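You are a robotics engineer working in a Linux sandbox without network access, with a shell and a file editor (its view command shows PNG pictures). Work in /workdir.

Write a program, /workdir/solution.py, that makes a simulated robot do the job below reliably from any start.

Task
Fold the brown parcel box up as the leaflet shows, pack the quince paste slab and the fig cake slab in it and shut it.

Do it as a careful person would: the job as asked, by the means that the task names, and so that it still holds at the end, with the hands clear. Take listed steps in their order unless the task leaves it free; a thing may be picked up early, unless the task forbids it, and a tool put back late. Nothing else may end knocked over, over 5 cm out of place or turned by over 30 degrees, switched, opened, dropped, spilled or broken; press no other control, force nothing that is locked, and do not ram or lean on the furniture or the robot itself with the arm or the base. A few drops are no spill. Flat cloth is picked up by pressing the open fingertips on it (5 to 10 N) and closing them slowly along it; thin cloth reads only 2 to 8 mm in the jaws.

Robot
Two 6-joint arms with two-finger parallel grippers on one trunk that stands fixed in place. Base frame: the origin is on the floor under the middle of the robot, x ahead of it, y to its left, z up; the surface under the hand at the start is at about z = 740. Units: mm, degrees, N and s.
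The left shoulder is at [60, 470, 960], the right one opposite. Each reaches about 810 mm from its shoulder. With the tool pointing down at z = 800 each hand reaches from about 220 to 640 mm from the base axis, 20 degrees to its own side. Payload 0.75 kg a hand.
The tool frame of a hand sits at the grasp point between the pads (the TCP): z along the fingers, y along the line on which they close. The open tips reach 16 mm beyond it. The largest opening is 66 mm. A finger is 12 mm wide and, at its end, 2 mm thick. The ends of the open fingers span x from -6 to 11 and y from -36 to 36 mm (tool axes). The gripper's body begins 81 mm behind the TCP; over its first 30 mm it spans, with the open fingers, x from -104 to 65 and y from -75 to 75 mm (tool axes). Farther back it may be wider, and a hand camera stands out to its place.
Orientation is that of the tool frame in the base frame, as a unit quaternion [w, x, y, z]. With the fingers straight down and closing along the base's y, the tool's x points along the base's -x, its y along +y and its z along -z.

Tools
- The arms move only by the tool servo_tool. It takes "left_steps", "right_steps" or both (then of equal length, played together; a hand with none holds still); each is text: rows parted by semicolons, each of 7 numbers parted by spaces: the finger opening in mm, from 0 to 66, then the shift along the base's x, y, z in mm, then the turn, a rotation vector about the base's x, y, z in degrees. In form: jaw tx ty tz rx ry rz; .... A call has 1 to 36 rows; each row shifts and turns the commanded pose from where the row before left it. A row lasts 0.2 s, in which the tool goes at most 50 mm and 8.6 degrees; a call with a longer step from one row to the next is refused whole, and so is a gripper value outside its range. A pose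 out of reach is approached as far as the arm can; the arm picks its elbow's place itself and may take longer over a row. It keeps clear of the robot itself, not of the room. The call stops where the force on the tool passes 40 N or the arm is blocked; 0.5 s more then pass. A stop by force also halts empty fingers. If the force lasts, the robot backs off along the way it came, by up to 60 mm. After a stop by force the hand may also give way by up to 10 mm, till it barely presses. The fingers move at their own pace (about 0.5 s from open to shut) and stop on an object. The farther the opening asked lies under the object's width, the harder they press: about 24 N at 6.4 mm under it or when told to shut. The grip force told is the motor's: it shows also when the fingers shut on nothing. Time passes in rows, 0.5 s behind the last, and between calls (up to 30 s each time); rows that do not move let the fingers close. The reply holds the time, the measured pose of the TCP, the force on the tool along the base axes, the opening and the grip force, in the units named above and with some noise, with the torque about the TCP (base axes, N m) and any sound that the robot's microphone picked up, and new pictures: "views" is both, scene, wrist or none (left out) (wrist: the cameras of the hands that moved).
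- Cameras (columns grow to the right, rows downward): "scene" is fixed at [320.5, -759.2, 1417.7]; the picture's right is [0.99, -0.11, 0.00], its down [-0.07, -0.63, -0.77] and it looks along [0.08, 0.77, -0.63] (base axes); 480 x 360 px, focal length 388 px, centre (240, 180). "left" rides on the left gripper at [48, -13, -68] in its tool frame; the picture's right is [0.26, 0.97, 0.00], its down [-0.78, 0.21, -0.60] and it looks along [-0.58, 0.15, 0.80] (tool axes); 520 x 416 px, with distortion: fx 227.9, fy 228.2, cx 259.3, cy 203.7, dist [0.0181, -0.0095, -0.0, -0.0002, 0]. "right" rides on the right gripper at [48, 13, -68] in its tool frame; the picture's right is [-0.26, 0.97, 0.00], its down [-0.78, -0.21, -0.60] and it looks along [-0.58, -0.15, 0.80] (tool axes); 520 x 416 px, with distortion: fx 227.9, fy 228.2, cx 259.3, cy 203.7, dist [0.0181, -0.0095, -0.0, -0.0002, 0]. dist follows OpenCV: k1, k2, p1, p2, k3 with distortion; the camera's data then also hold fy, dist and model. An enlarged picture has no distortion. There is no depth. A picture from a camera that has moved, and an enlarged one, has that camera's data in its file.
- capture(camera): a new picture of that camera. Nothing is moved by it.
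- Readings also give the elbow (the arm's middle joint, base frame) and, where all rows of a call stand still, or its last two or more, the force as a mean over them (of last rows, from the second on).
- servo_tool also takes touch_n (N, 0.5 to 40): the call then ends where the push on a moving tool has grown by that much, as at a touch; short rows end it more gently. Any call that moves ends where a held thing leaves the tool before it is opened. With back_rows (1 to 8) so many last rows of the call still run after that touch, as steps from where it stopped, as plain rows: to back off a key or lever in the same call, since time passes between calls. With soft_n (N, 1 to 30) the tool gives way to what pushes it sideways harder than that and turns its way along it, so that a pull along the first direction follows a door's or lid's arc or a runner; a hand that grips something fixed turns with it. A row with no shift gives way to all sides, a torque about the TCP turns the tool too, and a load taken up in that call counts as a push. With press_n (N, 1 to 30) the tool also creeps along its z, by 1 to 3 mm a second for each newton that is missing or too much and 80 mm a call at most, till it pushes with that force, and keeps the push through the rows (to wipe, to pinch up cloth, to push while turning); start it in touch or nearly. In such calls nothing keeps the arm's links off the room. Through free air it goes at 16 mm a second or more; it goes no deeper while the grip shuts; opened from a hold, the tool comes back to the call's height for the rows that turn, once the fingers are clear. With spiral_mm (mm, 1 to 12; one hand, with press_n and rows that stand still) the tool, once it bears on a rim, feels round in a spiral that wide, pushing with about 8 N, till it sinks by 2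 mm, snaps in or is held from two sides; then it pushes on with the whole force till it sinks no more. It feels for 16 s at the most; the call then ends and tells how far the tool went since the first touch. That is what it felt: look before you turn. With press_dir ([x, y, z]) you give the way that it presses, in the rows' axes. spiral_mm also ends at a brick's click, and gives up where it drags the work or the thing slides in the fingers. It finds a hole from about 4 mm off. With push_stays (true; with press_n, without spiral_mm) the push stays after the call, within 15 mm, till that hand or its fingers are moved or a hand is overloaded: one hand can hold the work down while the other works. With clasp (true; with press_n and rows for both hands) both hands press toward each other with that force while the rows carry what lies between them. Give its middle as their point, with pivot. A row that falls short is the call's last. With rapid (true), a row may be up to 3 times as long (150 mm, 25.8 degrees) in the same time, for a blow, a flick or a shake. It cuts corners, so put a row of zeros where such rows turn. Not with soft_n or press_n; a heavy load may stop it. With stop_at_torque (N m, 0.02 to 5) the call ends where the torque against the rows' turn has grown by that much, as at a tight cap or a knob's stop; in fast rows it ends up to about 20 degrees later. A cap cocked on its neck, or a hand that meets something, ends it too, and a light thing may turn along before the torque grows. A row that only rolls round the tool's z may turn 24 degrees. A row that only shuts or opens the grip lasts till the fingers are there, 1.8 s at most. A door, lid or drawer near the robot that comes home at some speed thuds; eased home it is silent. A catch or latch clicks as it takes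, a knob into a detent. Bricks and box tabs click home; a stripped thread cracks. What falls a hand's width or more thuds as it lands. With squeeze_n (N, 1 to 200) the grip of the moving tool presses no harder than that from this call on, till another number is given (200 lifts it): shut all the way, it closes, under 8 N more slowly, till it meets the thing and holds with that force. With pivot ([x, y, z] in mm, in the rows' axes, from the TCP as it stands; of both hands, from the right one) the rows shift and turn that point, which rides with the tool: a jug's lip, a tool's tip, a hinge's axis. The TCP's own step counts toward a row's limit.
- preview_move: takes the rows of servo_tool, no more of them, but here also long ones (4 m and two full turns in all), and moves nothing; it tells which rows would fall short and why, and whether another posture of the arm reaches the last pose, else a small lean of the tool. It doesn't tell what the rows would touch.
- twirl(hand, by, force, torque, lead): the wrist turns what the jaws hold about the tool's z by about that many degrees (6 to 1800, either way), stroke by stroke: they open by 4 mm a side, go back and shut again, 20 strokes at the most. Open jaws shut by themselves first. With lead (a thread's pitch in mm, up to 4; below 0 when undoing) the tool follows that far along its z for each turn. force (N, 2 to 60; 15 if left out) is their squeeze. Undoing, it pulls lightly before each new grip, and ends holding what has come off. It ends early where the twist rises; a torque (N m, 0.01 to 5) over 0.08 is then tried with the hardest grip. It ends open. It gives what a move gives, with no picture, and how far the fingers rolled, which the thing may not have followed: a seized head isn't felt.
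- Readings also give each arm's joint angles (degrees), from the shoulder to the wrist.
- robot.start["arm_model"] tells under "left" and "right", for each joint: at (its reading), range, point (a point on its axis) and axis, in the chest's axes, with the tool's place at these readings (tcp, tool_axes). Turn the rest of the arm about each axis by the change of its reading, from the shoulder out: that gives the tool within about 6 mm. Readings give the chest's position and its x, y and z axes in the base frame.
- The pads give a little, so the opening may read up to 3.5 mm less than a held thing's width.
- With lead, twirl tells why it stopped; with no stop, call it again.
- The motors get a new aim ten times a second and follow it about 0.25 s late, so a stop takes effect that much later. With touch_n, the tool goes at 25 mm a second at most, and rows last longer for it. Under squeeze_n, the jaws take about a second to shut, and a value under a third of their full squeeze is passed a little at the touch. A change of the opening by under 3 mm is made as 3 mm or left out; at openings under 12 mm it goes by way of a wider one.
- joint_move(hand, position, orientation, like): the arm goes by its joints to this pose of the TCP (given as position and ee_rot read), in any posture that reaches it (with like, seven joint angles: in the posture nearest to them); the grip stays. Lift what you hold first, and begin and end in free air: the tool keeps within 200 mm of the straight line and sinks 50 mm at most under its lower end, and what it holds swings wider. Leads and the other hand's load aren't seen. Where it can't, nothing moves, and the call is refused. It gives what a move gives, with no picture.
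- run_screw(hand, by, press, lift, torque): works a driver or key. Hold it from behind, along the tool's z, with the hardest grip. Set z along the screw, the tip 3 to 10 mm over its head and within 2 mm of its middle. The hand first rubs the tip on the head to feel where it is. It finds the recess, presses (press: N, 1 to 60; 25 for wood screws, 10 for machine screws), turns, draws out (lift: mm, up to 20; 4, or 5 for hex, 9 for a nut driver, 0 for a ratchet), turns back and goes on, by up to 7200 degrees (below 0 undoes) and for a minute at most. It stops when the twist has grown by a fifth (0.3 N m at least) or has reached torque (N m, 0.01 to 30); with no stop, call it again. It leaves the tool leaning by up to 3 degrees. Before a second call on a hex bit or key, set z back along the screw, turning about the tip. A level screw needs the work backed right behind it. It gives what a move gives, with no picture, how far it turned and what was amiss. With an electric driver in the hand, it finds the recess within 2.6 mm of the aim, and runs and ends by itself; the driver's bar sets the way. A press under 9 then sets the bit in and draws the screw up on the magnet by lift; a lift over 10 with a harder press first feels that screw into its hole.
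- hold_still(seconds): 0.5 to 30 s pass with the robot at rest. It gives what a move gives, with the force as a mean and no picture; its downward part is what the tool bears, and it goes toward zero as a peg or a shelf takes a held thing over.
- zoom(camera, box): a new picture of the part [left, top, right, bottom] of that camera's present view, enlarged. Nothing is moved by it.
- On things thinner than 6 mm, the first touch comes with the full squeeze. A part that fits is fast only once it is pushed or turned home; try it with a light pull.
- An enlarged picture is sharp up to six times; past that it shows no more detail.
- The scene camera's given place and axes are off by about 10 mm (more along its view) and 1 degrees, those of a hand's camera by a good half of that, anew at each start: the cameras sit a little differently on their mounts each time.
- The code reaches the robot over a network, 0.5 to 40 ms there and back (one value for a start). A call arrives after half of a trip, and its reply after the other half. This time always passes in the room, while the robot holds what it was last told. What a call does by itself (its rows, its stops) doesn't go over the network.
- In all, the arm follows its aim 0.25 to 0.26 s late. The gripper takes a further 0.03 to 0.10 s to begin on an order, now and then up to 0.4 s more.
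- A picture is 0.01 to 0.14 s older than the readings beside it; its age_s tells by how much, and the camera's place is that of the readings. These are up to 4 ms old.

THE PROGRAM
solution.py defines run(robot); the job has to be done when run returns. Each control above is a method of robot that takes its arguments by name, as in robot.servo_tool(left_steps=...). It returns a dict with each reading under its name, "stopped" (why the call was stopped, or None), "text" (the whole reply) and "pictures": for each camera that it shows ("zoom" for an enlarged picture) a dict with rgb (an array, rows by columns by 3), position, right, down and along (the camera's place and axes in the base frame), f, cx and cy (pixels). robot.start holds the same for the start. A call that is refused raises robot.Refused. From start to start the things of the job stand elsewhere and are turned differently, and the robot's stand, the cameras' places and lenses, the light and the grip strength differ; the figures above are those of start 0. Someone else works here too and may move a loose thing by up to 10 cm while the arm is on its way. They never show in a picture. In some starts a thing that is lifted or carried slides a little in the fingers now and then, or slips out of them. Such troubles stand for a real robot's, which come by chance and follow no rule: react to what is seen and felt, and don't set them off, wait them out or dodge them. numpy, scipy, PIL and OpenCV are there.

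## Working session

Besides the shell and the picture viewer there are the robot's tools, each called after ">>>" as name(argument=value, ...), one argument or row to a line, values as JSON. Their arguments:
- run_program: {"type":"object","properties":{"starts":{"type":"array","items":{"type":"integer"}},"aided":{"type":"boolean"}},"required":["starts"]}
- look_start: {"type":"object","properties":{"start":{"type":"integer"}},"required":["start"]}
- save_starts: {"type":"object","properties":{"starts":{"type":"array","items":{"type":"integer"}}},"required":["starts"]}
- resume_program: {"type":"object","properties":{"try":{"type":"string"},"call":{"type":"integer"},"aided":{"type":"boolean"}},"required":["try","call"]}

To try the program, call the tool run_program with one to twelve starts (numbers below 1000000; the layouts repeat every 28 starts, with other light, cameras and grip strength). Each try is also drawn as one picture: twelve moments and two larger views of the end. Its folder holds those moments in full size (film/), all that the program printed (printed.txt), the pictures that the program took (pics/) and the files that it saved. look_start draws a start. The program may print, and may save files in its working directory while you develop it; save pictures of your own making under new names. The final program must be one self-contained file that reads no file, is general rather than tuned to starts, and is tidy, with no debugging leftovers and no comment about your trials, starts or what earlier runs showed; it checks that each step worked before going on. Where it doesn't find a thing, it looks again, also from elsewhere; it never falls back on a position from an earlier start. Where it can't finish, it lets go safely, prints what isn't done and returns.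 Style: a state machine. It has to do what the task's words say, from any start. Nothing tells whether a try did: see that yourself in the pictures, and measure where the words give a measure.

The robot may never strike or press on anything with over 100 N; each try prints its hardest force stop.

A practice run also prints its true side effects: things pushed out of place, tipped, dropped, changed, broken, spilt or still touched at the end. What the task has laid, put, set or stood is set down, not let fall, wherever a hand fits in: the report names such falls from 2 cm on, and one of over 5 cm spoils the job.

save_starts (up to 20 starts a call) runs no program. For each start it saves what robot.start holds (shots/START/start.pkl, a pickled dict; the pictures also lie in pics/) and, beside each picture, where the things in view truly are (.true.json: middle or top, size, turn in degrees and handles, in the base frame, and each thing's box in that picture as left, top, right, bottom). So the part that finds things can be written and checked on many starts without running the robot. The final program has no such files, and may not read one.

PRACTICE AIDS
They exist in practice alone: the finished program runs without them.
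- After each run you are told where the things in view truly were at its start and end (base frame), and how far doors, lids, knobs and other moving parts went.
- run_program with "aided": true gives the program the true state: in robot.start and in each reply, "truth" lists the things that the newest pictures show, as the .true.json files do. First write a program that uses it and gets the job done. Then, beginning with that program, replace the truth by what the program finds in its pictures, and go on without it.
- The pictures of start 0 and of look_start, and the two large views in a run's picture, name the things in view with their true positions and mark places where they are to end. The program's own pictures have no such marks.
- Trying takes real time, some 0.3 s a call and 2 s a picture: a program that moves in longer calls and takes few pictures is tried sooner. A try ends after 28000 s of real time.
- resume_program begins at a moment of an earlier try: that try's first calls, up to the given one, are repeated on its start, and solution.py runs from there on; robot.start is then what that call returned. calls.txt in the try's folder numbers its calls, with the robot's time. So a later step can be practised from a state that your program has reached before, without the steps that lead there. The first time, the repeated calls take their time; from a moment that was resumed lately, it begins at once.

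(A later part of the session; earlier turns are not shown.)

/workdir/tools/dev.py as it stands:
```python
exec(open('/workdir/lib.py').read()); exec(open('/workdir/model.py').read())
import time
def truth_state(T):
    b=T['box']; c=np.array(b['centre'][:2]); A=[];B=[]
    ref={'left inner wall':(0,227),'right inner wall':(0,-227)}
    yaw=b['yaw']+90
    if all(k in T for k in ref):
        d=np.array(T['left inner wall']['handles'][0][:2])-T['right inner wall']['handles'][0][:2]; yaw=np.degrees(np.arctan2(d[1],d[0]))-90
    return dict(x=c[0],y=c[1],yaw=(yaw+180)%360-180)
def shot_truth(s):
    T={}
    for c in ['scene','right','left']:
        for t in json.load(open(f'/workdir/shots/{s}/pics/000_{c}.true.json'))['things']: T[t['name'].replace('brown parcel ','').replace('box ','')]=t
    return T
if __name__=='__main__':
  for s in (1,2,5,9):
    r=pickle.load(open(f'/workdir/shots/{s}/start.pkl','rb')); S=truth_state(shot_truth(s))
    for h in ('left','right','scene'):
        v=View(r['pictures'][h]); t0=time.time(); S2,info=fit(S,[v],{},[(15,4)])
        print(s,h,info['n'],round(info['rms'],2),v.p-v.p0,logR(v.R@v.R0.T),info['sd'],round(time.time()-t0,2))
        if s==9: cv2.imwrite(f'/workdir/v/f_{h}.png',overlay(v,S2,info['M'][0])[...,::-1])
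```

```bash
cd /workdir && ls && wc -l src/*.py tools/*.py
```

```text
exp.py
exp2.py
kin.py
lib.py
lib0.py
log.pkl
model.py
pics
runs
shots
solution.py
src
start0
tools
v
   57 src/a_math.py
   80 src/b_box.py
  168 src/c_vision.py
  225 src/d_arms.py
   71 src/dev.py
  232 src/e_job.py
   12 tools/build.py
   88 tools/check.py
   21 tools/dev.py
   31 tools/dry.py
    8 tools/env.py
   15 tools/fric.py
   24 tools/geom.py
   13 tools/mosaic.py
   16 tools/sheet.py
   16 tools/summ.py
   14 tools/t.py
 1091 total
```

```bash
cd /workdir && cat src/a_math.py src/b_box.py src/d_arms.py
```

```text
import re

import cv2
import numpy as np
from scipy.spatial.transform import Rotation

TABLE = 740.0
HANDS = ('left', 'right')
SIDE = {'left': 1, 'right': -1}
TIP = np.array([3.5, 0.0, 16.5])  # middle of the fingertips' ends, from the TCP, in tool axes
UP = np.array([0.0, 0.0, 1.0])


def unit(v):
    v = np.asarray(v, float)
    return v / np.linalg.norm(v)


def sind(a):
    return np.sin(np.radians(a))


def cosd(a):
    return np.cos(np.radians(a))


def rotv(v):
    """Rotation matrix of a rotation vector in degrees."""
    return cv2.Rodrigues(np.radians(np.asarray(v, float)))[0]


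def log_rot(R):
    """Rotation vector, in degrees, of a rotation matrix."""
    return np.degrees(Rotation.from_matrix(R).as_rotvec())


def quat_rot(q):
    return Rotation.from_quat([q[1], q[2], q[3], q[0]]).as_matrix()


def frame(z, x=None, y=None):
    """Tool axes with the given z, and x or y as near as can be to the one given."""
    z = unit(z)
    if x is not None:
        x = unit(np.asarray(x, float) - z * np.dot(x, z))
        y = np.cross(z, x)
    else:
        y = unit(np.asarray(y, float) - z * np.dot(y, z))
        x = np.cross(y, z)
    return np.column_stack([x, y, z])


def nearest_rotation(M):
    U, _, V = np.linalg.svd(M)
    return U @ V


# ---------------------------------------------------------------- the box
# Box axes: origin under the middle of the floor panel, u toward the lid, v to the left, z up.
# A box state is a dict of x, y, yaw and the angle of each crease (0 is flat).

def mirrored(points):
    return list(points) + [(u, -v) for u, v in points[::-1]]


def cut_blank():
    """Panel name -> (parent, point on its crease, crease axis, outline on the flat blank)."""
    panels = {
        'base': (None, None, None, mirrored([(-56.5, 98.2), (56.5, 98.2)])),
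        'front': ('base', (-56.5, 0), (0, 1),
                  mirrored([(-111, 3), (-114, 8), (-121.4, 10.8), (-121.4, 95), (-56.5, 95)])),
        'back': ('base', (56.5, 0), (0, -1), mirrored([(56.5, 95), (121.6, 95)])),
        'lid': ('back', (121.6, 0), (0, -1), mirrored([(121.6, 87.6), (231.6, 87.6)])),
        'flap': ('lid', (231.4, 0), (0, -1),
                 mirrored([(231.6, 82.5), (272.4, 82.4), (282.1, 79.7), (288.3, 72.1), (290.4, 61.7)])),
    }
    ear = [(59.6, 95), (59.8, 143.5), (63.3, 146.9), (103.8, 146.8), (117.6, 122.3), (119.3, 95)]
    outer = [(-57, 98.2), (-58.3, 102), (-58.3, 163.3), (58.3, 163.3), (58.3, 102), (57, 98.2)]
    top = [(-54, 163.3), (-53.7, 170.1), (53.7, 170.1), (54, 163.3)]
    half = [(-53.7, 170.1), (-50.9, 231.8), (-40.4, 231.8), (-39, 234.6), (-20.8, 234.6), (-19.4, 231.8)]
    inner = half + [(-u, v) for u, v in half[::-1]]
    wing = [(124.4, 87.6), (126.1, 98.2), (131.1, 109.1), (140.6, 120.6), (153.8, 131.8), (170.9, 142.6),
            (205.4, 142.8), (224.9, 87.6)]
    for side, s in SIDE.items():
        for name, parent, crease, points in (
                ('outer', 'base', 98.2, outer), ('top', side + ' outer', 163.3, top),
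                ('inner', side + ' top', 170.1, inner), ('front ear', 'front', 95, [(-u, v) for u, v in ear[::-1]]),
                ('back ear', 'back', 95, ear), ('wing', 'lid', 87.2, wing)):
            panels[f'{side} {name}'] = (parent, (0, s * crease), (s, 0), [(u, s * v) for u, v in points[::s]])
    return panels


PANELS = cut_blank()
NAMES = list(PANELS)
CARD = 3.0


def placed(box):
    """Panel name -> (R, t), which carries a point of the flat blank to its place in the room."""
    out = {}
    for name, (parent, at, axis, _) in PANELS.items():
        if parent is None:
            out[name] = (rotv([0, 0, box['yaw']]), np.array([box['x'], box['y'], TABLE]))
        else:
            R, t = out[parent]
            Q = rotv(np.array([*axis, 0.0]) * box.get(name, 0))
            pivot = np.array([*at, CARD / 2])
            out[name] = (R @ Q, t + R @ (pivot - Q @ pivot))
    return out


def edge_samples(step=5.0):
    rows = []
    for i, name in enumerate(NAMES):
        points = np.array(PANELS[name][3], float)
        for a, b in zip(points, np.roll(points, -1, 0)):
            n = int(round(np.linalg.norm(b - a) / step))
            rows += [(i, *(a + (b - a) * (j + 0.5) / n), *unit(b - a)) for j in range(n)]
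    rows = np.array(rows)
    return rows[:, 0].astype(int), rows[:, 1:3], rows[:, 3:5]


EDGE_PANEL, EDGE_AT, EDGE_DIR = edge_samples()


def to_room(places, panel, points):
    R = np.array([places[n][0] for n in NAMES])[panel]
    t = np.array([places[n][1] for n in NAMES])[panel]
    return np.einsum('nij,nj->ni', R, points) + t


def outline(places, name, z):
    points = np.array(PANELS[name][3], float)
    R, t = places[name]
    return np.c_[points, np.full(len(points), z)] @ R.T + t


# ---------------------------------------------------------------- moving

JOINTS = [0, 1, 3, 4, 5, 6]
DEAD_BAND = np.array([0.22, 0.9, 0.45, 0.12, 0.2, 0.15])


class Arm:
    """Kinematics of one arm from the robot's own model."""

    def __init__(self, model, chest):
        self.at = np.array(model['at'])[JOINTS]
        self.range = np.array(model['range'])[JOINTS]
        self.points = np.array(model['point'])[JOINTS] + chest
        self.axes = np.array([unit(model['axis'][i]) for i in JOINTS])
        self.tcp = np.array(model['tcp']) + chest
        self.tool = nearest_rotation(np.array(model['tool_axes']).T)

    def forward(self, q, jacobian=False):
        R, t, axes, points = np.eye(3), np.zeros(3), [], []
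        for axis, point, turn in zip(self.axes, self.points, q - self.at):
            axes.append(R @ axis)
            points.append(R @ point + t)
            Q = rotv(axis * turn)
            R, t = R @ Q, R @ (point - Q @ point) + t
        p, R = R @ self.tcp + t, R @ self.tool
        if not jacobian:
            return p, R
        return p, R, np.hstack([np.radians(np.cross(axes, p - np.array(points))), axes]).T

    def inverse(self, p, R, q):
        weight = np.array([1, 1, 1, 3, 3, 3.0])
        for _ in range(60):
            now, axes, J = self.forward(q, True)
            error = np.r_[p - now, log_rot(R @ axes.T)] * weight
            if np.linalg.norm(error) < 0.02:
                break
            J = J * weight[:, None]
            step = np.linalg.solve(J.T @ J + 0.01 * np.eye(6), J.T @ error)
            q = np.clip(q + step * min(1, 15 / np.abs(step).max()), self.range[:, 0], self.range[:, 1])
        return q, np.linalg.norm(error)


class Hand:
    """One hand. Poses are those of the point midway between the fingertips, corrected by the calibration:
    tip and axes are where it is, aim and R where it was last sent."""

    def __init__(self, name, start):
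        self.name = name
        self.arm = Arm(start['arm_model'][name], np.array(start['chest position'], float))
        self.offset, self.mount = np.zeros(6), np.zeros(6)
        self.lag = np.zeros(6)
        self.jaw = min(66, round(start[name + '_opening']))
        self.read(start)
        self.sync()

    def read(self, reply):
        self.told = (np.array(reply[self.name + '_position'], float), quat_rot(reply[self.name + '_ee_rot']))
        self.joints = self.arm.inverse(*self.told, np.array(reply[self.name + '_joint angles'])[JOINTS])[0]
        p, self.axes = self.arm.forward(self.joints + self.offset)
        self.tip = p + self.axes @ TIP
        self.force = np.array(reply[self.name + '_ft_force'])
        self.opening = reply[self.name + '_opening']

    def sync(self):
        """Take the place where the hand has come to rest as its aim."""
        self.q, self.aim, self.R = self.joints, self.tip, self.axes
        self.command = self.arm.forward(self.q + self.lag)

    def ease(self, direction, part):
        """Let go of the push on what the hand touches, and take up part of the dead band toward a direction."""
        self.q, self.aim, self.R = self.joints, self.tip, self.axes
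        turn = np.linalg.solve(self.arm.forward(self.q, True)[2], np.r_[direction, 0, 0, 0])
        self.lag = part * DEAD_BAND * np.clip(turn / 0.05, -1, 1)

    def path(self, way, mm, deg):
        """Cut way points (tip, axes, jaw; None keeps the last) into steps of at most mm and deg."""
        p, R, jaw = self.aim, self.R, self.jaw
        steps = []
        for point in way:
            q, Q, opening = (*point, None, None)[:3]
            q = p if q is None else np.asarray(q, float)
            Q = R if Q is None else Q
            jaw = jaw if opening is None else opening
            turn = log_rot(Q @ R.T)
            n = int(max(1, np.ceil(np.linalg.norm(q - p) / mm), np.ceil(np.linalg.norm(turn) / deg)))
            steps += [(p + (q - p) * i / n, rotv(turn * i / n) @ R, jaw) for i in range(1, n + 1)]
            p, R = q, Q
        return steps

    def rows(self, steps):
        """Servo rows for the steps. Each joint is led by its dead band in the way that it last turned."""
        rows = []
        for tip, R, jaw in steps:
            q, miss = self.arm.inverse(tip - R @ TIP, R, self.q + self.offset)
            q = q - self.offset
            watch(self, q, miss, tip)  # DEV
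            self.lag = np.clip(self.lag + (q - self.q) * DEAD_BAND / 0.08, -DEAD_BAND, DEAD_BAND)
            p, Q = self.arm.forward(q + self.lag)
            shift, turn = p - self.command[0], log_rot(Q @ self.command[1].T)
            part = 1 / max(1, np.linalg.norm(shift) / 49, np.linalg.norm(turn) / 8.5)
            rows.append(' '.join(f'{value:.3f}' for value in (jaw, *(part * shift), *(part * turn))))
            self.command = (self.command[0] + part * shift, rotv(part * turn) @ self.command[1])
            self.q, self.aim, self.R, self.jaw = q, tip, R, jaw
        return ';'.join(rows)

    def posture(self, tip, R, flipped):
        """Joint angles for a pose, with the wrist bent the usual way or the other."""
        best = (np.inf, None)
        for roll in (-130, -45, 45, 130):
            for twist in (-120, 0, 120):
                seed = np.array([35, 30, 110, roll, -50 if flipped else 50, twist], float)
                q, miss = self.arm.inverse(tip - R @ TIP, R, seed)
                best = min(best, (miss + 100 * ((q[4] < 0) != flipped), q), key=lambda pair: pair[0])
                if best[0] < 0.1:
                    return best[1]
        return best[1]

    def camera_pose(self, view, offset, mount):
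        p, R = self.arm.forward(view.joints + offset)
        return R @ rotv(mount[3:]) @ view.in_tool[0], p + R @ (view.in_tool[1] + mount[:3])


class Rig:
    """Both hands and the cameras."""

    def __init__(self, robot):
        self.robot = robot
        self.reply = robot.start
        self.hands = {name: Hand(name, robot.start) for name in HANDS}
        self.scene_shift = np.zeros(6)

    def take(self, reply):
        self.reply = reply
        for hand in self.hands.values():
            hand.read(reply)

    def move(self, ways, mm=30, deg=6, free=False, **options):
        """Run way points for one or both hands. False if the robot stopped on the way. Card that slides out from
        between the fingers also ends a call; the way is then taken up again."""
        paths = {name: self.hands[name].path(way, mm, deg) for name, way in ways.items()}
        count = max(len(path) for path in paths.values())
        for path in paths.values():
            path += [path[-1]] * (count - len(path))
        done = 0
        while done < count:
            rows = {name + '_steps': self.hands[name].rows(path[done:done + 36]) for name, path in paths.items()}
            self.take(self.robot.servo_tool(**rows, **options))
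            remark(self)  # DEV
            stop = self.reply['stopped']
            if not stop:
                done += 36
                continue
            self.take(self.robot.hold_still(seconds=0.5))
            for hand in self.hands.values():
                hand.lag = np.zeros(6)
                hand.sync()
            row = re.search(r'row (\d+)', stop)
            if 'left the tool' not in stop or not row:
                return False
            done += max(1, int(row.group(1)) - 1)
        if free:
            for name in paths:
                self.hands[name].sync()
        return True

    def swing(self, name, tip, R, flipped):
        """Go to a pose through free air by the joints, with the wrist bent the usual way or the other."""
        hand = self.hands[name]
        q = hand.posture(tip, R, flipped) - hand.offset
        p, Q = hand.arm.forward(q)
        x, y, z, w = Rotation.from_matrix(Q).as_quat()
        self.take(self.robot.joint_move(hand=name, position=p.tolist(), orientation=[w, x, y, z],
                                        like=np.insert(q, 2, 0).tolist()))
        remark(self)  # DEV
        hand.lag = np.zeros(6)
        hand.sync()

    def view(self, camera, picture=None):
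        """A view from that camera, placed by the calibration."""
        if picture is None:
            reply = self.robot.capture(camera=camera)
            note_truth(reply)  # DEV
            picture = reply['pictures'][camera]
        view = View(picture, camera)
        if camera in HANDS:
            hand = self.hands[camera]
            p, R = hand.told
            view.joints, view.in_tool = hand.joints, (R.T @ view.R, R.T @ (view.p - p))
            view.R, view.p = hand.camera_pose(view, hand.offset, hand.mount)
        else:
            view.R, view.p = rotv(self.scene_shift[3:]) @ view.R, view.p + self.scene_shift[:3]
        return view

    def calibrate(self, box, views):
        """Find joint offsets, camera mounts and the blank's place from views already matched to the blank.

        Returns the blank's place and the worst view's median misfit in pixels."""
        arm_sigma = [1, 0.5, 0.5, 2, 2, 2] + [6] * 3 + [0.5] * 3
        sigma = np.array([50, 50, 20] + arm_sigma * 2 + [12] * 3 + [1] * 3)

        def state(x):
            return {'x': box['x'] + x[0], 'y': box['y'] + x[1], 'yaw': box['yaw'] + x[2]}

        def misfits(x):
            places, out = placed(state(x)), []
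            for v in views:
                if v.camera in HANDS:
                    own = x[3 + 12 * HANDS.index(v.camera):]
                    pose = self.hands[v.camera].camera_pose(v, own[:6], own[6:12])
                else:
                    pose = rotv(x[30:33]) @ v.told[0], v.told[1] + x[27:30]
                out.append(v.misfit(places, v.matches, pose))
            return out

        x = np.zeros(len(sigma))
        for width in (8, 2, 0.8):
            x, _ = robust_step(lambda x: np.concatenate(misfits(x)), x, sigma, width)
        for i, hand in enumerate(self.hands.values()):
            hand.offset, hand.mount = x[3 + 12 * i:][:6], x[9 + 12 * i:][:6]
            hand.read(self.reply)
            hand.sync()
        self.scene_shift = x[27:33]
        return state(x), max(np.median(np.abs(m)) for m in misfits(x))
```

```bash
cd /workdir && cat src/e_job.py src/dev.py
```

```text
# ---------------------------------------------------------------- the job

def lean(hand, toward_u=0.0, outward=0.0, spin=0.0):
    """Tool axes pointing down, the wrist leaning ahead and to its own side; at spin 0 the camera faces the robot."""
    s = SIDE[hand]
    back = np.array([sind(toward_u), s * sind(outward), np.sqrt(1 - sind(toward_u) ** 2 - sind(outward) ** 2)])
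    return frame(-back, x=[-cosd(spin), s * sind(spin), 0])


def astride(inward, R, jaw=66):
    """From the outer fingertip to the middle between the tips."""
    return jaw / 2 * np.sign(R[:, 1] @ inward) * R[:, 1]


class Fold:
    """A panel that turns up from the table about a level crease."""

    def __init__(self, crease, inward, length):
        self.crease, self.inward, self.length = crease, inward, length

    def at(self, angle, radius=None, side=0):
        """Point in the panel (side 0) or on its outer face (side 1), at its edge unless a radius is given."""
        radial = sind(angle) * UP - cosd(angle) * self.inward
        outer = -cosd(angle) * UP - sind(angle) * self.inward
        return self.crease + (self.length if radius is None else radius) * radial + side * CARD / 2 * outer


STILL = (None,)
SURVEY = (((-50, 150, 250), (0, 0, 0)), ((-10, 150, 150), (0, 20, 0)), ((50, 160, 120), (20, 38, 0)),
          ((30, 150, 120), (10, 25, 50)), ((60, 150, 140), (0, 0, 95)), ((60, 150, 150), (-22, 0, 45)),
          ((0, 150, 150), (0, 10, -40)), ((-30, 190, 240), (0, 0, 10)))


class Job:
    def __init__(self, robot):
        self.rig = Rig(robot)
        self.hands = self.rig.hands
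        self.box = None

    def survey(self):
        """Look at the flat blank from several sides and calibrate the arms and cameras on it."""
        rig = self.rig
        views = [rig.view(c, rig.reply['pictures'][c]) for c in (*HANDS, 'scene')]
        box = search_blank(views)
        box, _, _ = fit_box(box, views, {'x': 30, 'y': 30, 'yaw': 5}, (12, 2.5), (30, 24, 16, 10))
        kept = []
        for (dx, dy, z), angles in SURVEY:
            rig.move({h: [([box['x'] + dx, box['y'] + SIDE[h] * dy, TABLE + z], lean(h, *angles), 66), STILL, STILL]
                      for h in HANDS}, mm=40, deg=7.5, free=True, views='wrist')
            kept += [rig.view(h, rig.reply['pictures'][h]) for h in HANDS]
        kept.append(rig.view('scene'))
        counts = [fit_box(box, [v], {}, (15, 4), (36, 30, 24, 16, 10, 6, 4, 3))[2] for v in kept]
        print(counts)  # DEV
        self.box, worst = rig.calibrate(box, [v for v, n in zip(kept, counts) if n > 60])
        print('worst', worst)  # DEV
        return kept

    # -- places and simple moves

    @property
    def axes(self):
        return rotv([0, 0, self.box['yaw']])

    def at(self, u, v, z):
        return self.axes @ [u, v, z] + [self.box['x'], self.box['y'], TABLE]

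    def on_panel(self, name, u, v, z, **angles):
        """Room place of a point of the flat blank, and the panel's turn, with some creases at other angles."""
        R, t = placed({**self.box, **angles})[name]
        return R @ [u, v, z] + t, R

    def lean(self, name, *angles):
        return self.axes @ lean(name, *angles)

    def way_to(self, name, tip, R, jaw, height):
        """Way points up to a height over the table, across, and down to a pose; a long spin goes the way the wrist can."""
        hand = self.hands[name]
        start, end = (np.r_[p[:2], max(p[2], TABLE + height)] for p in (hand.aim, tip))
        first, last = ((np.degrees(np.arctan2(SIDE[name] * Q[1, 0], -Q[0, 0])) + 115) % 360 - 115 for Q in (hand.R, R))
        middle = [((start + end) / 2, lean(name, 0, 10, (first + last) / 2))] if abs(last - first) > 120 else []
        return [(start,), *middle, (end, R, jaw), (tip,), STILL]

    def travel(self, name, tip, R, jaw, height=110):
        self.rig.move({name: self.way_to(name, tip, R, jaw, height)}, mm=40, deg=8, free=True, squeeze_n=200)

    def hold(self, name, u, v, R, force=10, height=110):
        """Pin the card to the table with the shut fingertips."""
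        self.travel(name, self.at(u, v, 18), R, 0, height)
        self.rig.move({name: [(self.at(u, v, CARD + 1), R)]}, mm=6)
        self.bear_down(name, force)

    def bear_down(self, name, force):
        """Press straight down and keep pressing. The soft arm has to be sent partly toward its shoulder for that."""
        hand = self.hands[name]
        home = unit((hand.arm.points[0] - hand.tip) * [1, 1, 0])
        self.rig.move({name: [STILL] * 4}, press_n=force, press_dir=unit(0.55 * home - UP).tolist(), push_stays=True)

    def lift_off(self, *names, height=80):
        for name in names:
            self.hands[name].sync()
        self.rig.move({name: [(self.hands[name].aim + 15 * UP,), (self.hands[name].aim + height * UP,)] for name in names},
                      mm=20, free=True)

    def drag(self, goal):
        """Slide the blank to a new place under both hands."""
        rig, start = self.rig, dict(self.box)
        press = {'press_n': 3, 'press_dir': [0, 0, -1]}

        def both(z):
            return {h: (self.at(-10, SIDE[h] * 122, z), lean(h, 0, 3, 15), 0) for h in HANDS}

        rig.move({h: self.way_to(h, *both(18)[h], 110) for h in HANDS}, free=True, squeeze_n=200)
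        rig.move({h: [both(CARD + 1)[h]] for h in HANDS}, mm=6)
        rig.move({h: [STILL] * 3 for h in HANDS}, **press)
        landed = {h: hand.tip - hand.aim for h, hand in self.hands.items()}
        ways = {h: [] for h in HANDS}
        steps = int(2 + max(np.hypot(goal['x'] - start['x'], goal['y'] - start['y']) / 8, abs(goal['yaw'] - start['yaw']) / 2.5))
        for part in np.linspace(0, 1, steps)[1:]:
            self.box = {**start, **{key: start[key] + part * (goal[key] - start[key]) for key in goal}}
            for h in HANDS:
                ways[h].append(both(CARD + 1)[h])
        rig.move(ways, **press)
        print('   lag', *[hand.tip - hand.aim - landed[h] for h, hand in self.hands.items()])  # DEV
        rig.move({h: [(hand.aim - (hand.tip - hand.aim - landed[h]) * [1, 1, 0],), STILL] for h, hand in self.hands.items()}, **press)
        self.lift_off(*HANDS, height=140)

    def scoop(self, name, fold, R, angle=50, jaw=66, height=90):
        """Give a flat panel a first bend: the outer finger lands beside its edge, the grip keeps it pressed on the
        edge, and the hand lifts it round its crease."""
        rig, hand = self.rig, self.hands[name]
        shift = astride(fold.inward, R, jaw) + (5 * abs(R[2, 0]) - CARD / 2 + 0.3) * UP
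        start = fold.at(0) + shift - 4 * fold.inward
        self.travel(name, start + 15 * UP, R, jaw, height)
        rig.move({name: [(start + 4 * UP, R), STILL]}, mm=5, free=True)
        rig.move({name: [(start, R)]}, mm=2)
        print('   down', self.axes.T @ (hand.tip - hand.aim), hand.force)  # DEV
        rig.move({name: [(None, None, 0), STILL]}, squeeze_n=4)
        finger = hand.tip - astride(fold.inward, R, hand.opening)
        print('   in', self.axes.T @ (finger - fold.at(0)), hand.force, hand.opening, rig.reply[name + '_gripper_force'])  # DEV
        shift = start - fold.at(0)
        rig.move({name: [(fold.at(a) + shift + 3 * fold.inward * min(1, a / 8),) for a in (1, 2, 4, 8, *range(14, angle + 1, 6))]}, mm=8)
        print('   up', self.axes.T @ (hand.tip - hand.aim), hand.force, hand.opening)  # DEV
        rig.move({name: [(None, None, jaw), STILL, (hand.aim - 12 * fold.inward + 30 * UP,), STILL]}, free=True)

    def fold_over(self, name, fold, R, rest, peak, release=82, depth=15):
        """Get the outer finger under a bent panel's edge, push the panel round to the peak and ease it back."""
        rig, hand, along = self.rig, self.hands[name], R[:, 2]
        flush = np.degrees(np.arctan2(-along[2], along @ fold.inward))
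        first = min(depth, (fold.at(rest, side=1)[2] - TABLE - 4) / -along[2])

        def place(a, gap=0.0, height=0.0, jaw=None):
            deep = np.interp(a, [rest + 15, max(flush, rest + 16)], [first, depth])
            finger = fold.at(a, side=1) + deep * along if a < flush else fold.at(a, fold.length - deep, 1)
            jaw = jaw or np.interp(a, [80, 120], [66, 32])
            return finger + astride(fold.inward, R, jaw) - gap * fold.inward + height * UP, R, jaw

        rig.move({name: [place(rest, 13, 55), place(rest, 13, 8), STILL]}, free=True)
        way = [place(rest, 13), place(rest, 3)]
        way += [place(a, np.interp(a, [rest, rest + 40], [3, 0])) for a in np.arange(rest + 5, peak - 4, 8)]
        rig.move({name: way + [place(peak), STILL]}, mm=9, squeeze_n=10)
        peek(self, name, 'peak')  # DEV
        way = [place(a, jaw=32) for a in np.arange(peak - 10, release + 2, -12)]
        rig.move({name: way + [place(release, jaw=32), place(release, 8, 25, 40), place(release, 20, 50), STILL]}, mm=15, free=True)

    def ear_grip(self, name, angle, lean, spin):
        """Pose that pinches a back ear near its tip, with the back wall at that angle."""
        tip, _ = self.on_panel(f'{name} back ear', 71, SIDE[name] * 133, CARD / 2, back=angle)
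        return tip, self.lean(name, lean, 0, spin)

    def raise_back(self, name, spin, last_lean, lean=18):
        """Pinch that hand's back ear and turn the back wall up by it."""
        rig, start = self.rig, self.box.get('back', 0)
        tip, R = self.ear_grip(name, start, lean, spin)
        self.travel(name, tip - 45 * R[:, 2], R, 36, 130)
        rig.move({name: [(tip, R), STILL]}, mm=15)
        rig.move({name: [(None, None, 0), STILL]}, squeeze_n=22)
        peek(self, name, 'pinched')  # DEV
        self.box[f'{name} back ear'] = 90
        way = []
        for a in np.linspace(start, 92, 16)[1:]:
            tip, R = self.ear_grip(name, a, max(last_lean, lean - 1.2 * (a - start)), spin)
            way.append((tip - np.interp(a, [start + 15, 92], [0, 10]) * UP, R))
        rig.move({name: way[:8]}); peek(self, name, 'half')  # DEV
        rig.move({name: way[8:] + [STILL]})
        self.box['back'] = 92
        peek(self, name, 'raised')  # DEV

    def fork(self, name, v, z, tilt, jaw, finger=1):
        """Pose astride a side wall, by the place of the outer fingertip (finger 1) or the inner one (-1)."""
        s = SIDE[name]
        R = self.lean(name, 0, tilt, np.interp(tilt, [12, 25], [180, np.interp(v, [140, 235], [166, 140])]))
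        return self.at(-18, s * v, z) + finger * astride(self.axes @ [0, -s, 0], R, jaw), R, jaw

    def side_edge(self, name):
        """Distance and angle of a side's free edge from the crease of its outer wall."""
        s = SIDE[name]
        _, v, z = self.axes.T @ (self.on_panel(name + ' inner', 0, s * 231.8, CARD / 2)[0] - self.at(0, s * 98.2, CARD / 2))
        return np.hypot(v, z), np.degrees(np.arctan2(z, s * v))

    def roll_side(self, name):
        """Push a side up and over its ears with the inner finger; the outer one backs the wall for the last pinch."""
        rig, (length, start) = self.rig, self.side_edge(name)

        def under_edge(a, gap=0, height=0):
            depth, jaw = np.interp(a, [start, 85], [12, 20]), np.interp(a, [start, 85], [24, 66])
            return self.fork(name, 100.7 + length * cosd(a) + gap, 1.5 + length * sind(a) - depth + height, 28, jaw, -1)

        self.travel(name, *under_edge(start, 20, 10), 150)
        rig.move({name: [under_edge(start, 15)] + [under_edge(a) for a in np.linspace(start, 90, 8)] + [STILL]}, mm=15)
        peek(self, name, 'upright')  # DEV
        rig.move({name: [self.fork(name, v, z, 28, 66) for v, z in ((141, 71), (124, 54), (111, 42))] + [STILL]}, mm=8)
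        peek(self, name, 'broken')  # DEV
        rig.move({name: [self.fork(name, v, z, t, j) for v, z, t, j in ((104, 33, 23, 60), (101, 26, 14, 52), (100, 21, 6, 44))] + [STILL]}, mm=5, deg=3)
        peek(self, name, 'half')  # DEV
        rig.move({name: [self.fork(name, 99.7, z, t, j) for z, t, j in ((18, 2, 37), (15, 0, 31))] + [STILL]}, mm=5, deg=3)
        peek(self, name, 'down')  # DEV
        rig.move({name: [(*self.fork(name, 99.7, 15, 0, width)[:2], 0) for width in (20, 10)] + [STILL] * 2}, squeeze_n=200)
        peek(self, name, 'pinch')  # DEV

    def look(self, cameras=HANDS, free=None, spread=6):
        """Update the box's place, and the creases named in free (name -> spread), from new pictures."""
        views, box = [self.rig.view(c) for c in cameras], self.box
        for key, width in (free or {}).items():
            angles = np.unique(np.clip(box.get(key, 0) + np.linspace(-3, 3, 25) * width, 0, 172))
            box = max(({**box, key: a} for a in angles), key=lambda state: overlap(state, views))
        free = {'x': spread, 'y': spread, 'yaw': spread / 3, **(free or {})}
        box, left_over, count = fit_box(box, views, free, (0.7, 0.25))
        print('   look', count, ' '.join(f'{short(k)}={box[k]:.1f}~{left_over[k]:.1f}' for k in free), truth_line())  # DEV
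        for v in views:  # DEV
            cv2.imwrite(f'o{self.rig.robot.n:03d}_{v.camera}.jpg', overlay(v, box)[..., ::-1])  # DEV
        self.box = box
        return left_over
import pickle, base64, sys
np.set_printoptions(precision=1,suppress=True,linewidth=220)
TRUTH={}; FRESH={}
RENAME={'front wall':'front','back wall':'back','tuck flap':'flap'}
def tname(n):
    n=n.replace('brown parcel box ','').replace('brown parcel ','').replace('lid wing','wing').replace('wall top','top').replace('outer wall','outer').replace('inner wall','inner')
    return RENAME.get(n,n)
def note_truth(reply):
    d={tname(t['name']):t for t in reply.get('truth',[])}; FRESH.update(d); TRUTH.update(d)
def short(n): return ''.join(w[0] for w in n.split()) if ' ' in n else n
def truth_line():
    if 'box' not in TRUTH: return ''
    b=TRUTH['box']; s=f"T[{b['centre'][0]:.0f},{b['centre'][1]:.0f},{b['centre'][2]:.0f} y{b['yaw']+90:.0f} t{b['tilt']:.0f}] "+' '.join(f"{short(n)}={t['now']:.0f}" for n,t in sorted(FRESH.items()) if 'now' in t and abs(t['now'])>1.5)
    FRESH.clear(); return s
def true_box():
    b=TRUTH['box']; return {'x':b['centre'][0],'y':b['centre'][1],'yaw':b['yaw']+90,**{n:t['now'] for n,t in TRUTH.items() if 'now' in t}}
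WARNED={}; LOG=[]
def watch(hand,q,miss,tip):
    if miss>1: kind='REACH'
    elif np.abs(q-hand.q).max()>25 or abs(q[4])<11: kind='SINGULAR'
    else: return
    if not WARNED.get((kind,hand.name)): print(kind,hand.name,tip,round(miss,1),q.round(0))
    WARNED[kind,hand.name]=True
def remark(rig):
    WARNED.clear(); note_truth(rig.reply)
    LOG.append({n:(h.joints,h.q+h.lag,h.force,np.array(rig.reply[n+'_torque']),h.lag) for n,h in rig.hands.items()})
    extra=[l for l in rig.reply['text'].split('chest axes')[1].split('\n')[1:] if not l.startswith('stops so far') and l.strip()]
    extra=[e for e in extra if not e.startswith('stopped')]+[f'{k}={v}' for k,v in rig.reply.items() if not k.startswith(('left_','right_','chest','left joints','right joints')) and k not in('t','text','pictures','stopped','truth','arm_model')]
    if extra or rig.reply['stopped']: print('NOTE',(rig.reply['stopped'] or '')[:90],[e[:150] for e in extra])
def overlay(v,S,k=2):
    im=cv2.resize(v.rgb,None,fx=k,fy=k,interpolation=cv2.INTER_CUBIC); T=placed(S)
    for n in NAMES:
        xy,z=v.project(outline(T,n,3))
        if z.min()>10: cv2.polylines(im,[np.round(((xy+.5)*k-.5)*8).astype(np.int32)],True,(0,255,0),1,cv2.LINE_AA,3)
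    if hasattr(v,'matches'):
        for p in v.matches[2]: cv2.circle(im,tuple(np.round((p+.5)*k-.5).astype(int)),1,(255,0,255),-1)
    return im
class Counted:
    """Counts the robot calls, so that a saved state can be paired with a call number."""
    def __init__(s,robot,n=0): s._r=robot; s.n=n
    def __getattr__(s,k):
        a=getattr(s._r,k)
        if k in('start','Refused'): return a
        def f(*x,**kw):
            s.n+=1; return a(*x,**kw)
        return f
def save_state(job,tag):
    rig=job.rig; r,rep=rig.robot,rig.reply; rig.robot=None; rig.reply=None
    d={k:v for k,v in job.__dict__.items() if k not in('rig','hands','robot')}
    hands={n:{k:v for k,v in h.__dict__.items() if k!='arm'} for n,h in rig.hands.items()}
    arms={n:h.arm.__dict__ for n,h in rig.hands.items()}
    pickle.dump((d,hands,arms,{k:v for k,v in rig.__dict__.items() if k not in('hands','robot','reply')},dict(TRUTH),r.n),open(f'state_{r.n}_{tag}.pkl','wb'))
    rig.robot,rig.reply=r,rep
def load_state(cls,robot,blob):
    d,hands,arms,rigd,T,n=pickle.loads(base64.b64decode(blob)); TRUTH.update(T)
    job=cls.__new__(cls); job.__dict__.update(d); rig=Rig.__new__(Rig); rig.__dict__.update(rigd); rig.robot=Counted(robot,n); rig.reply=robot.start; rig.hands={}
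    for name in HANDS:
        h=Hand.__new__(Hand); h.__dict__.update(hands[name]); h.arm=Arm.__new__(Arm); h.arm.__dict__.update(arms[name]); rig.hands[name]=h
    job.rig=rig; job.hands=rig.hands
    for h in rig.hands.values(): h.read(robot.start)
    return job

def snap(job,tag='',w=230,at=None):
    rig=job.rig
    if not hasattr(rig,'cam'):
        v=rig.view('scene'); rig.cam=(v.R,v.p,v.f,v.centre)
    R,p,f,c=rig.cam; l=((np.array([job.box['x']+20,job.box['y'],790.]) if at is None else at)-p)@R; u,v=c+f*l[:2]/l[2]; k=w*f/l[2]
    r=rig.robot.zoom(camera='scene',box=[int(max(0,u-k)),int(max(0,v-.75*k)),int(min(480,u+k)),int(min(360,v+.75*k))]); note_truth(r)
    print(f"#{rig.robot.n} {tag}",truth_line(),' '.join(f"{n[0]}:e{h.tip-h.aim}F{h.force.round(0)}" for n,h in job.hands.items() if np.abs(h.tip-h.aim).max()>0.01))
def peek(job,name,tag=''):
    job.rig.view(name); h=job.hands[name]; print(f'#{job.rig.robot.n}',tag,job.axes.T@(h.tip-h.aim),h.force.round(0),h.opening,truth_line())
```

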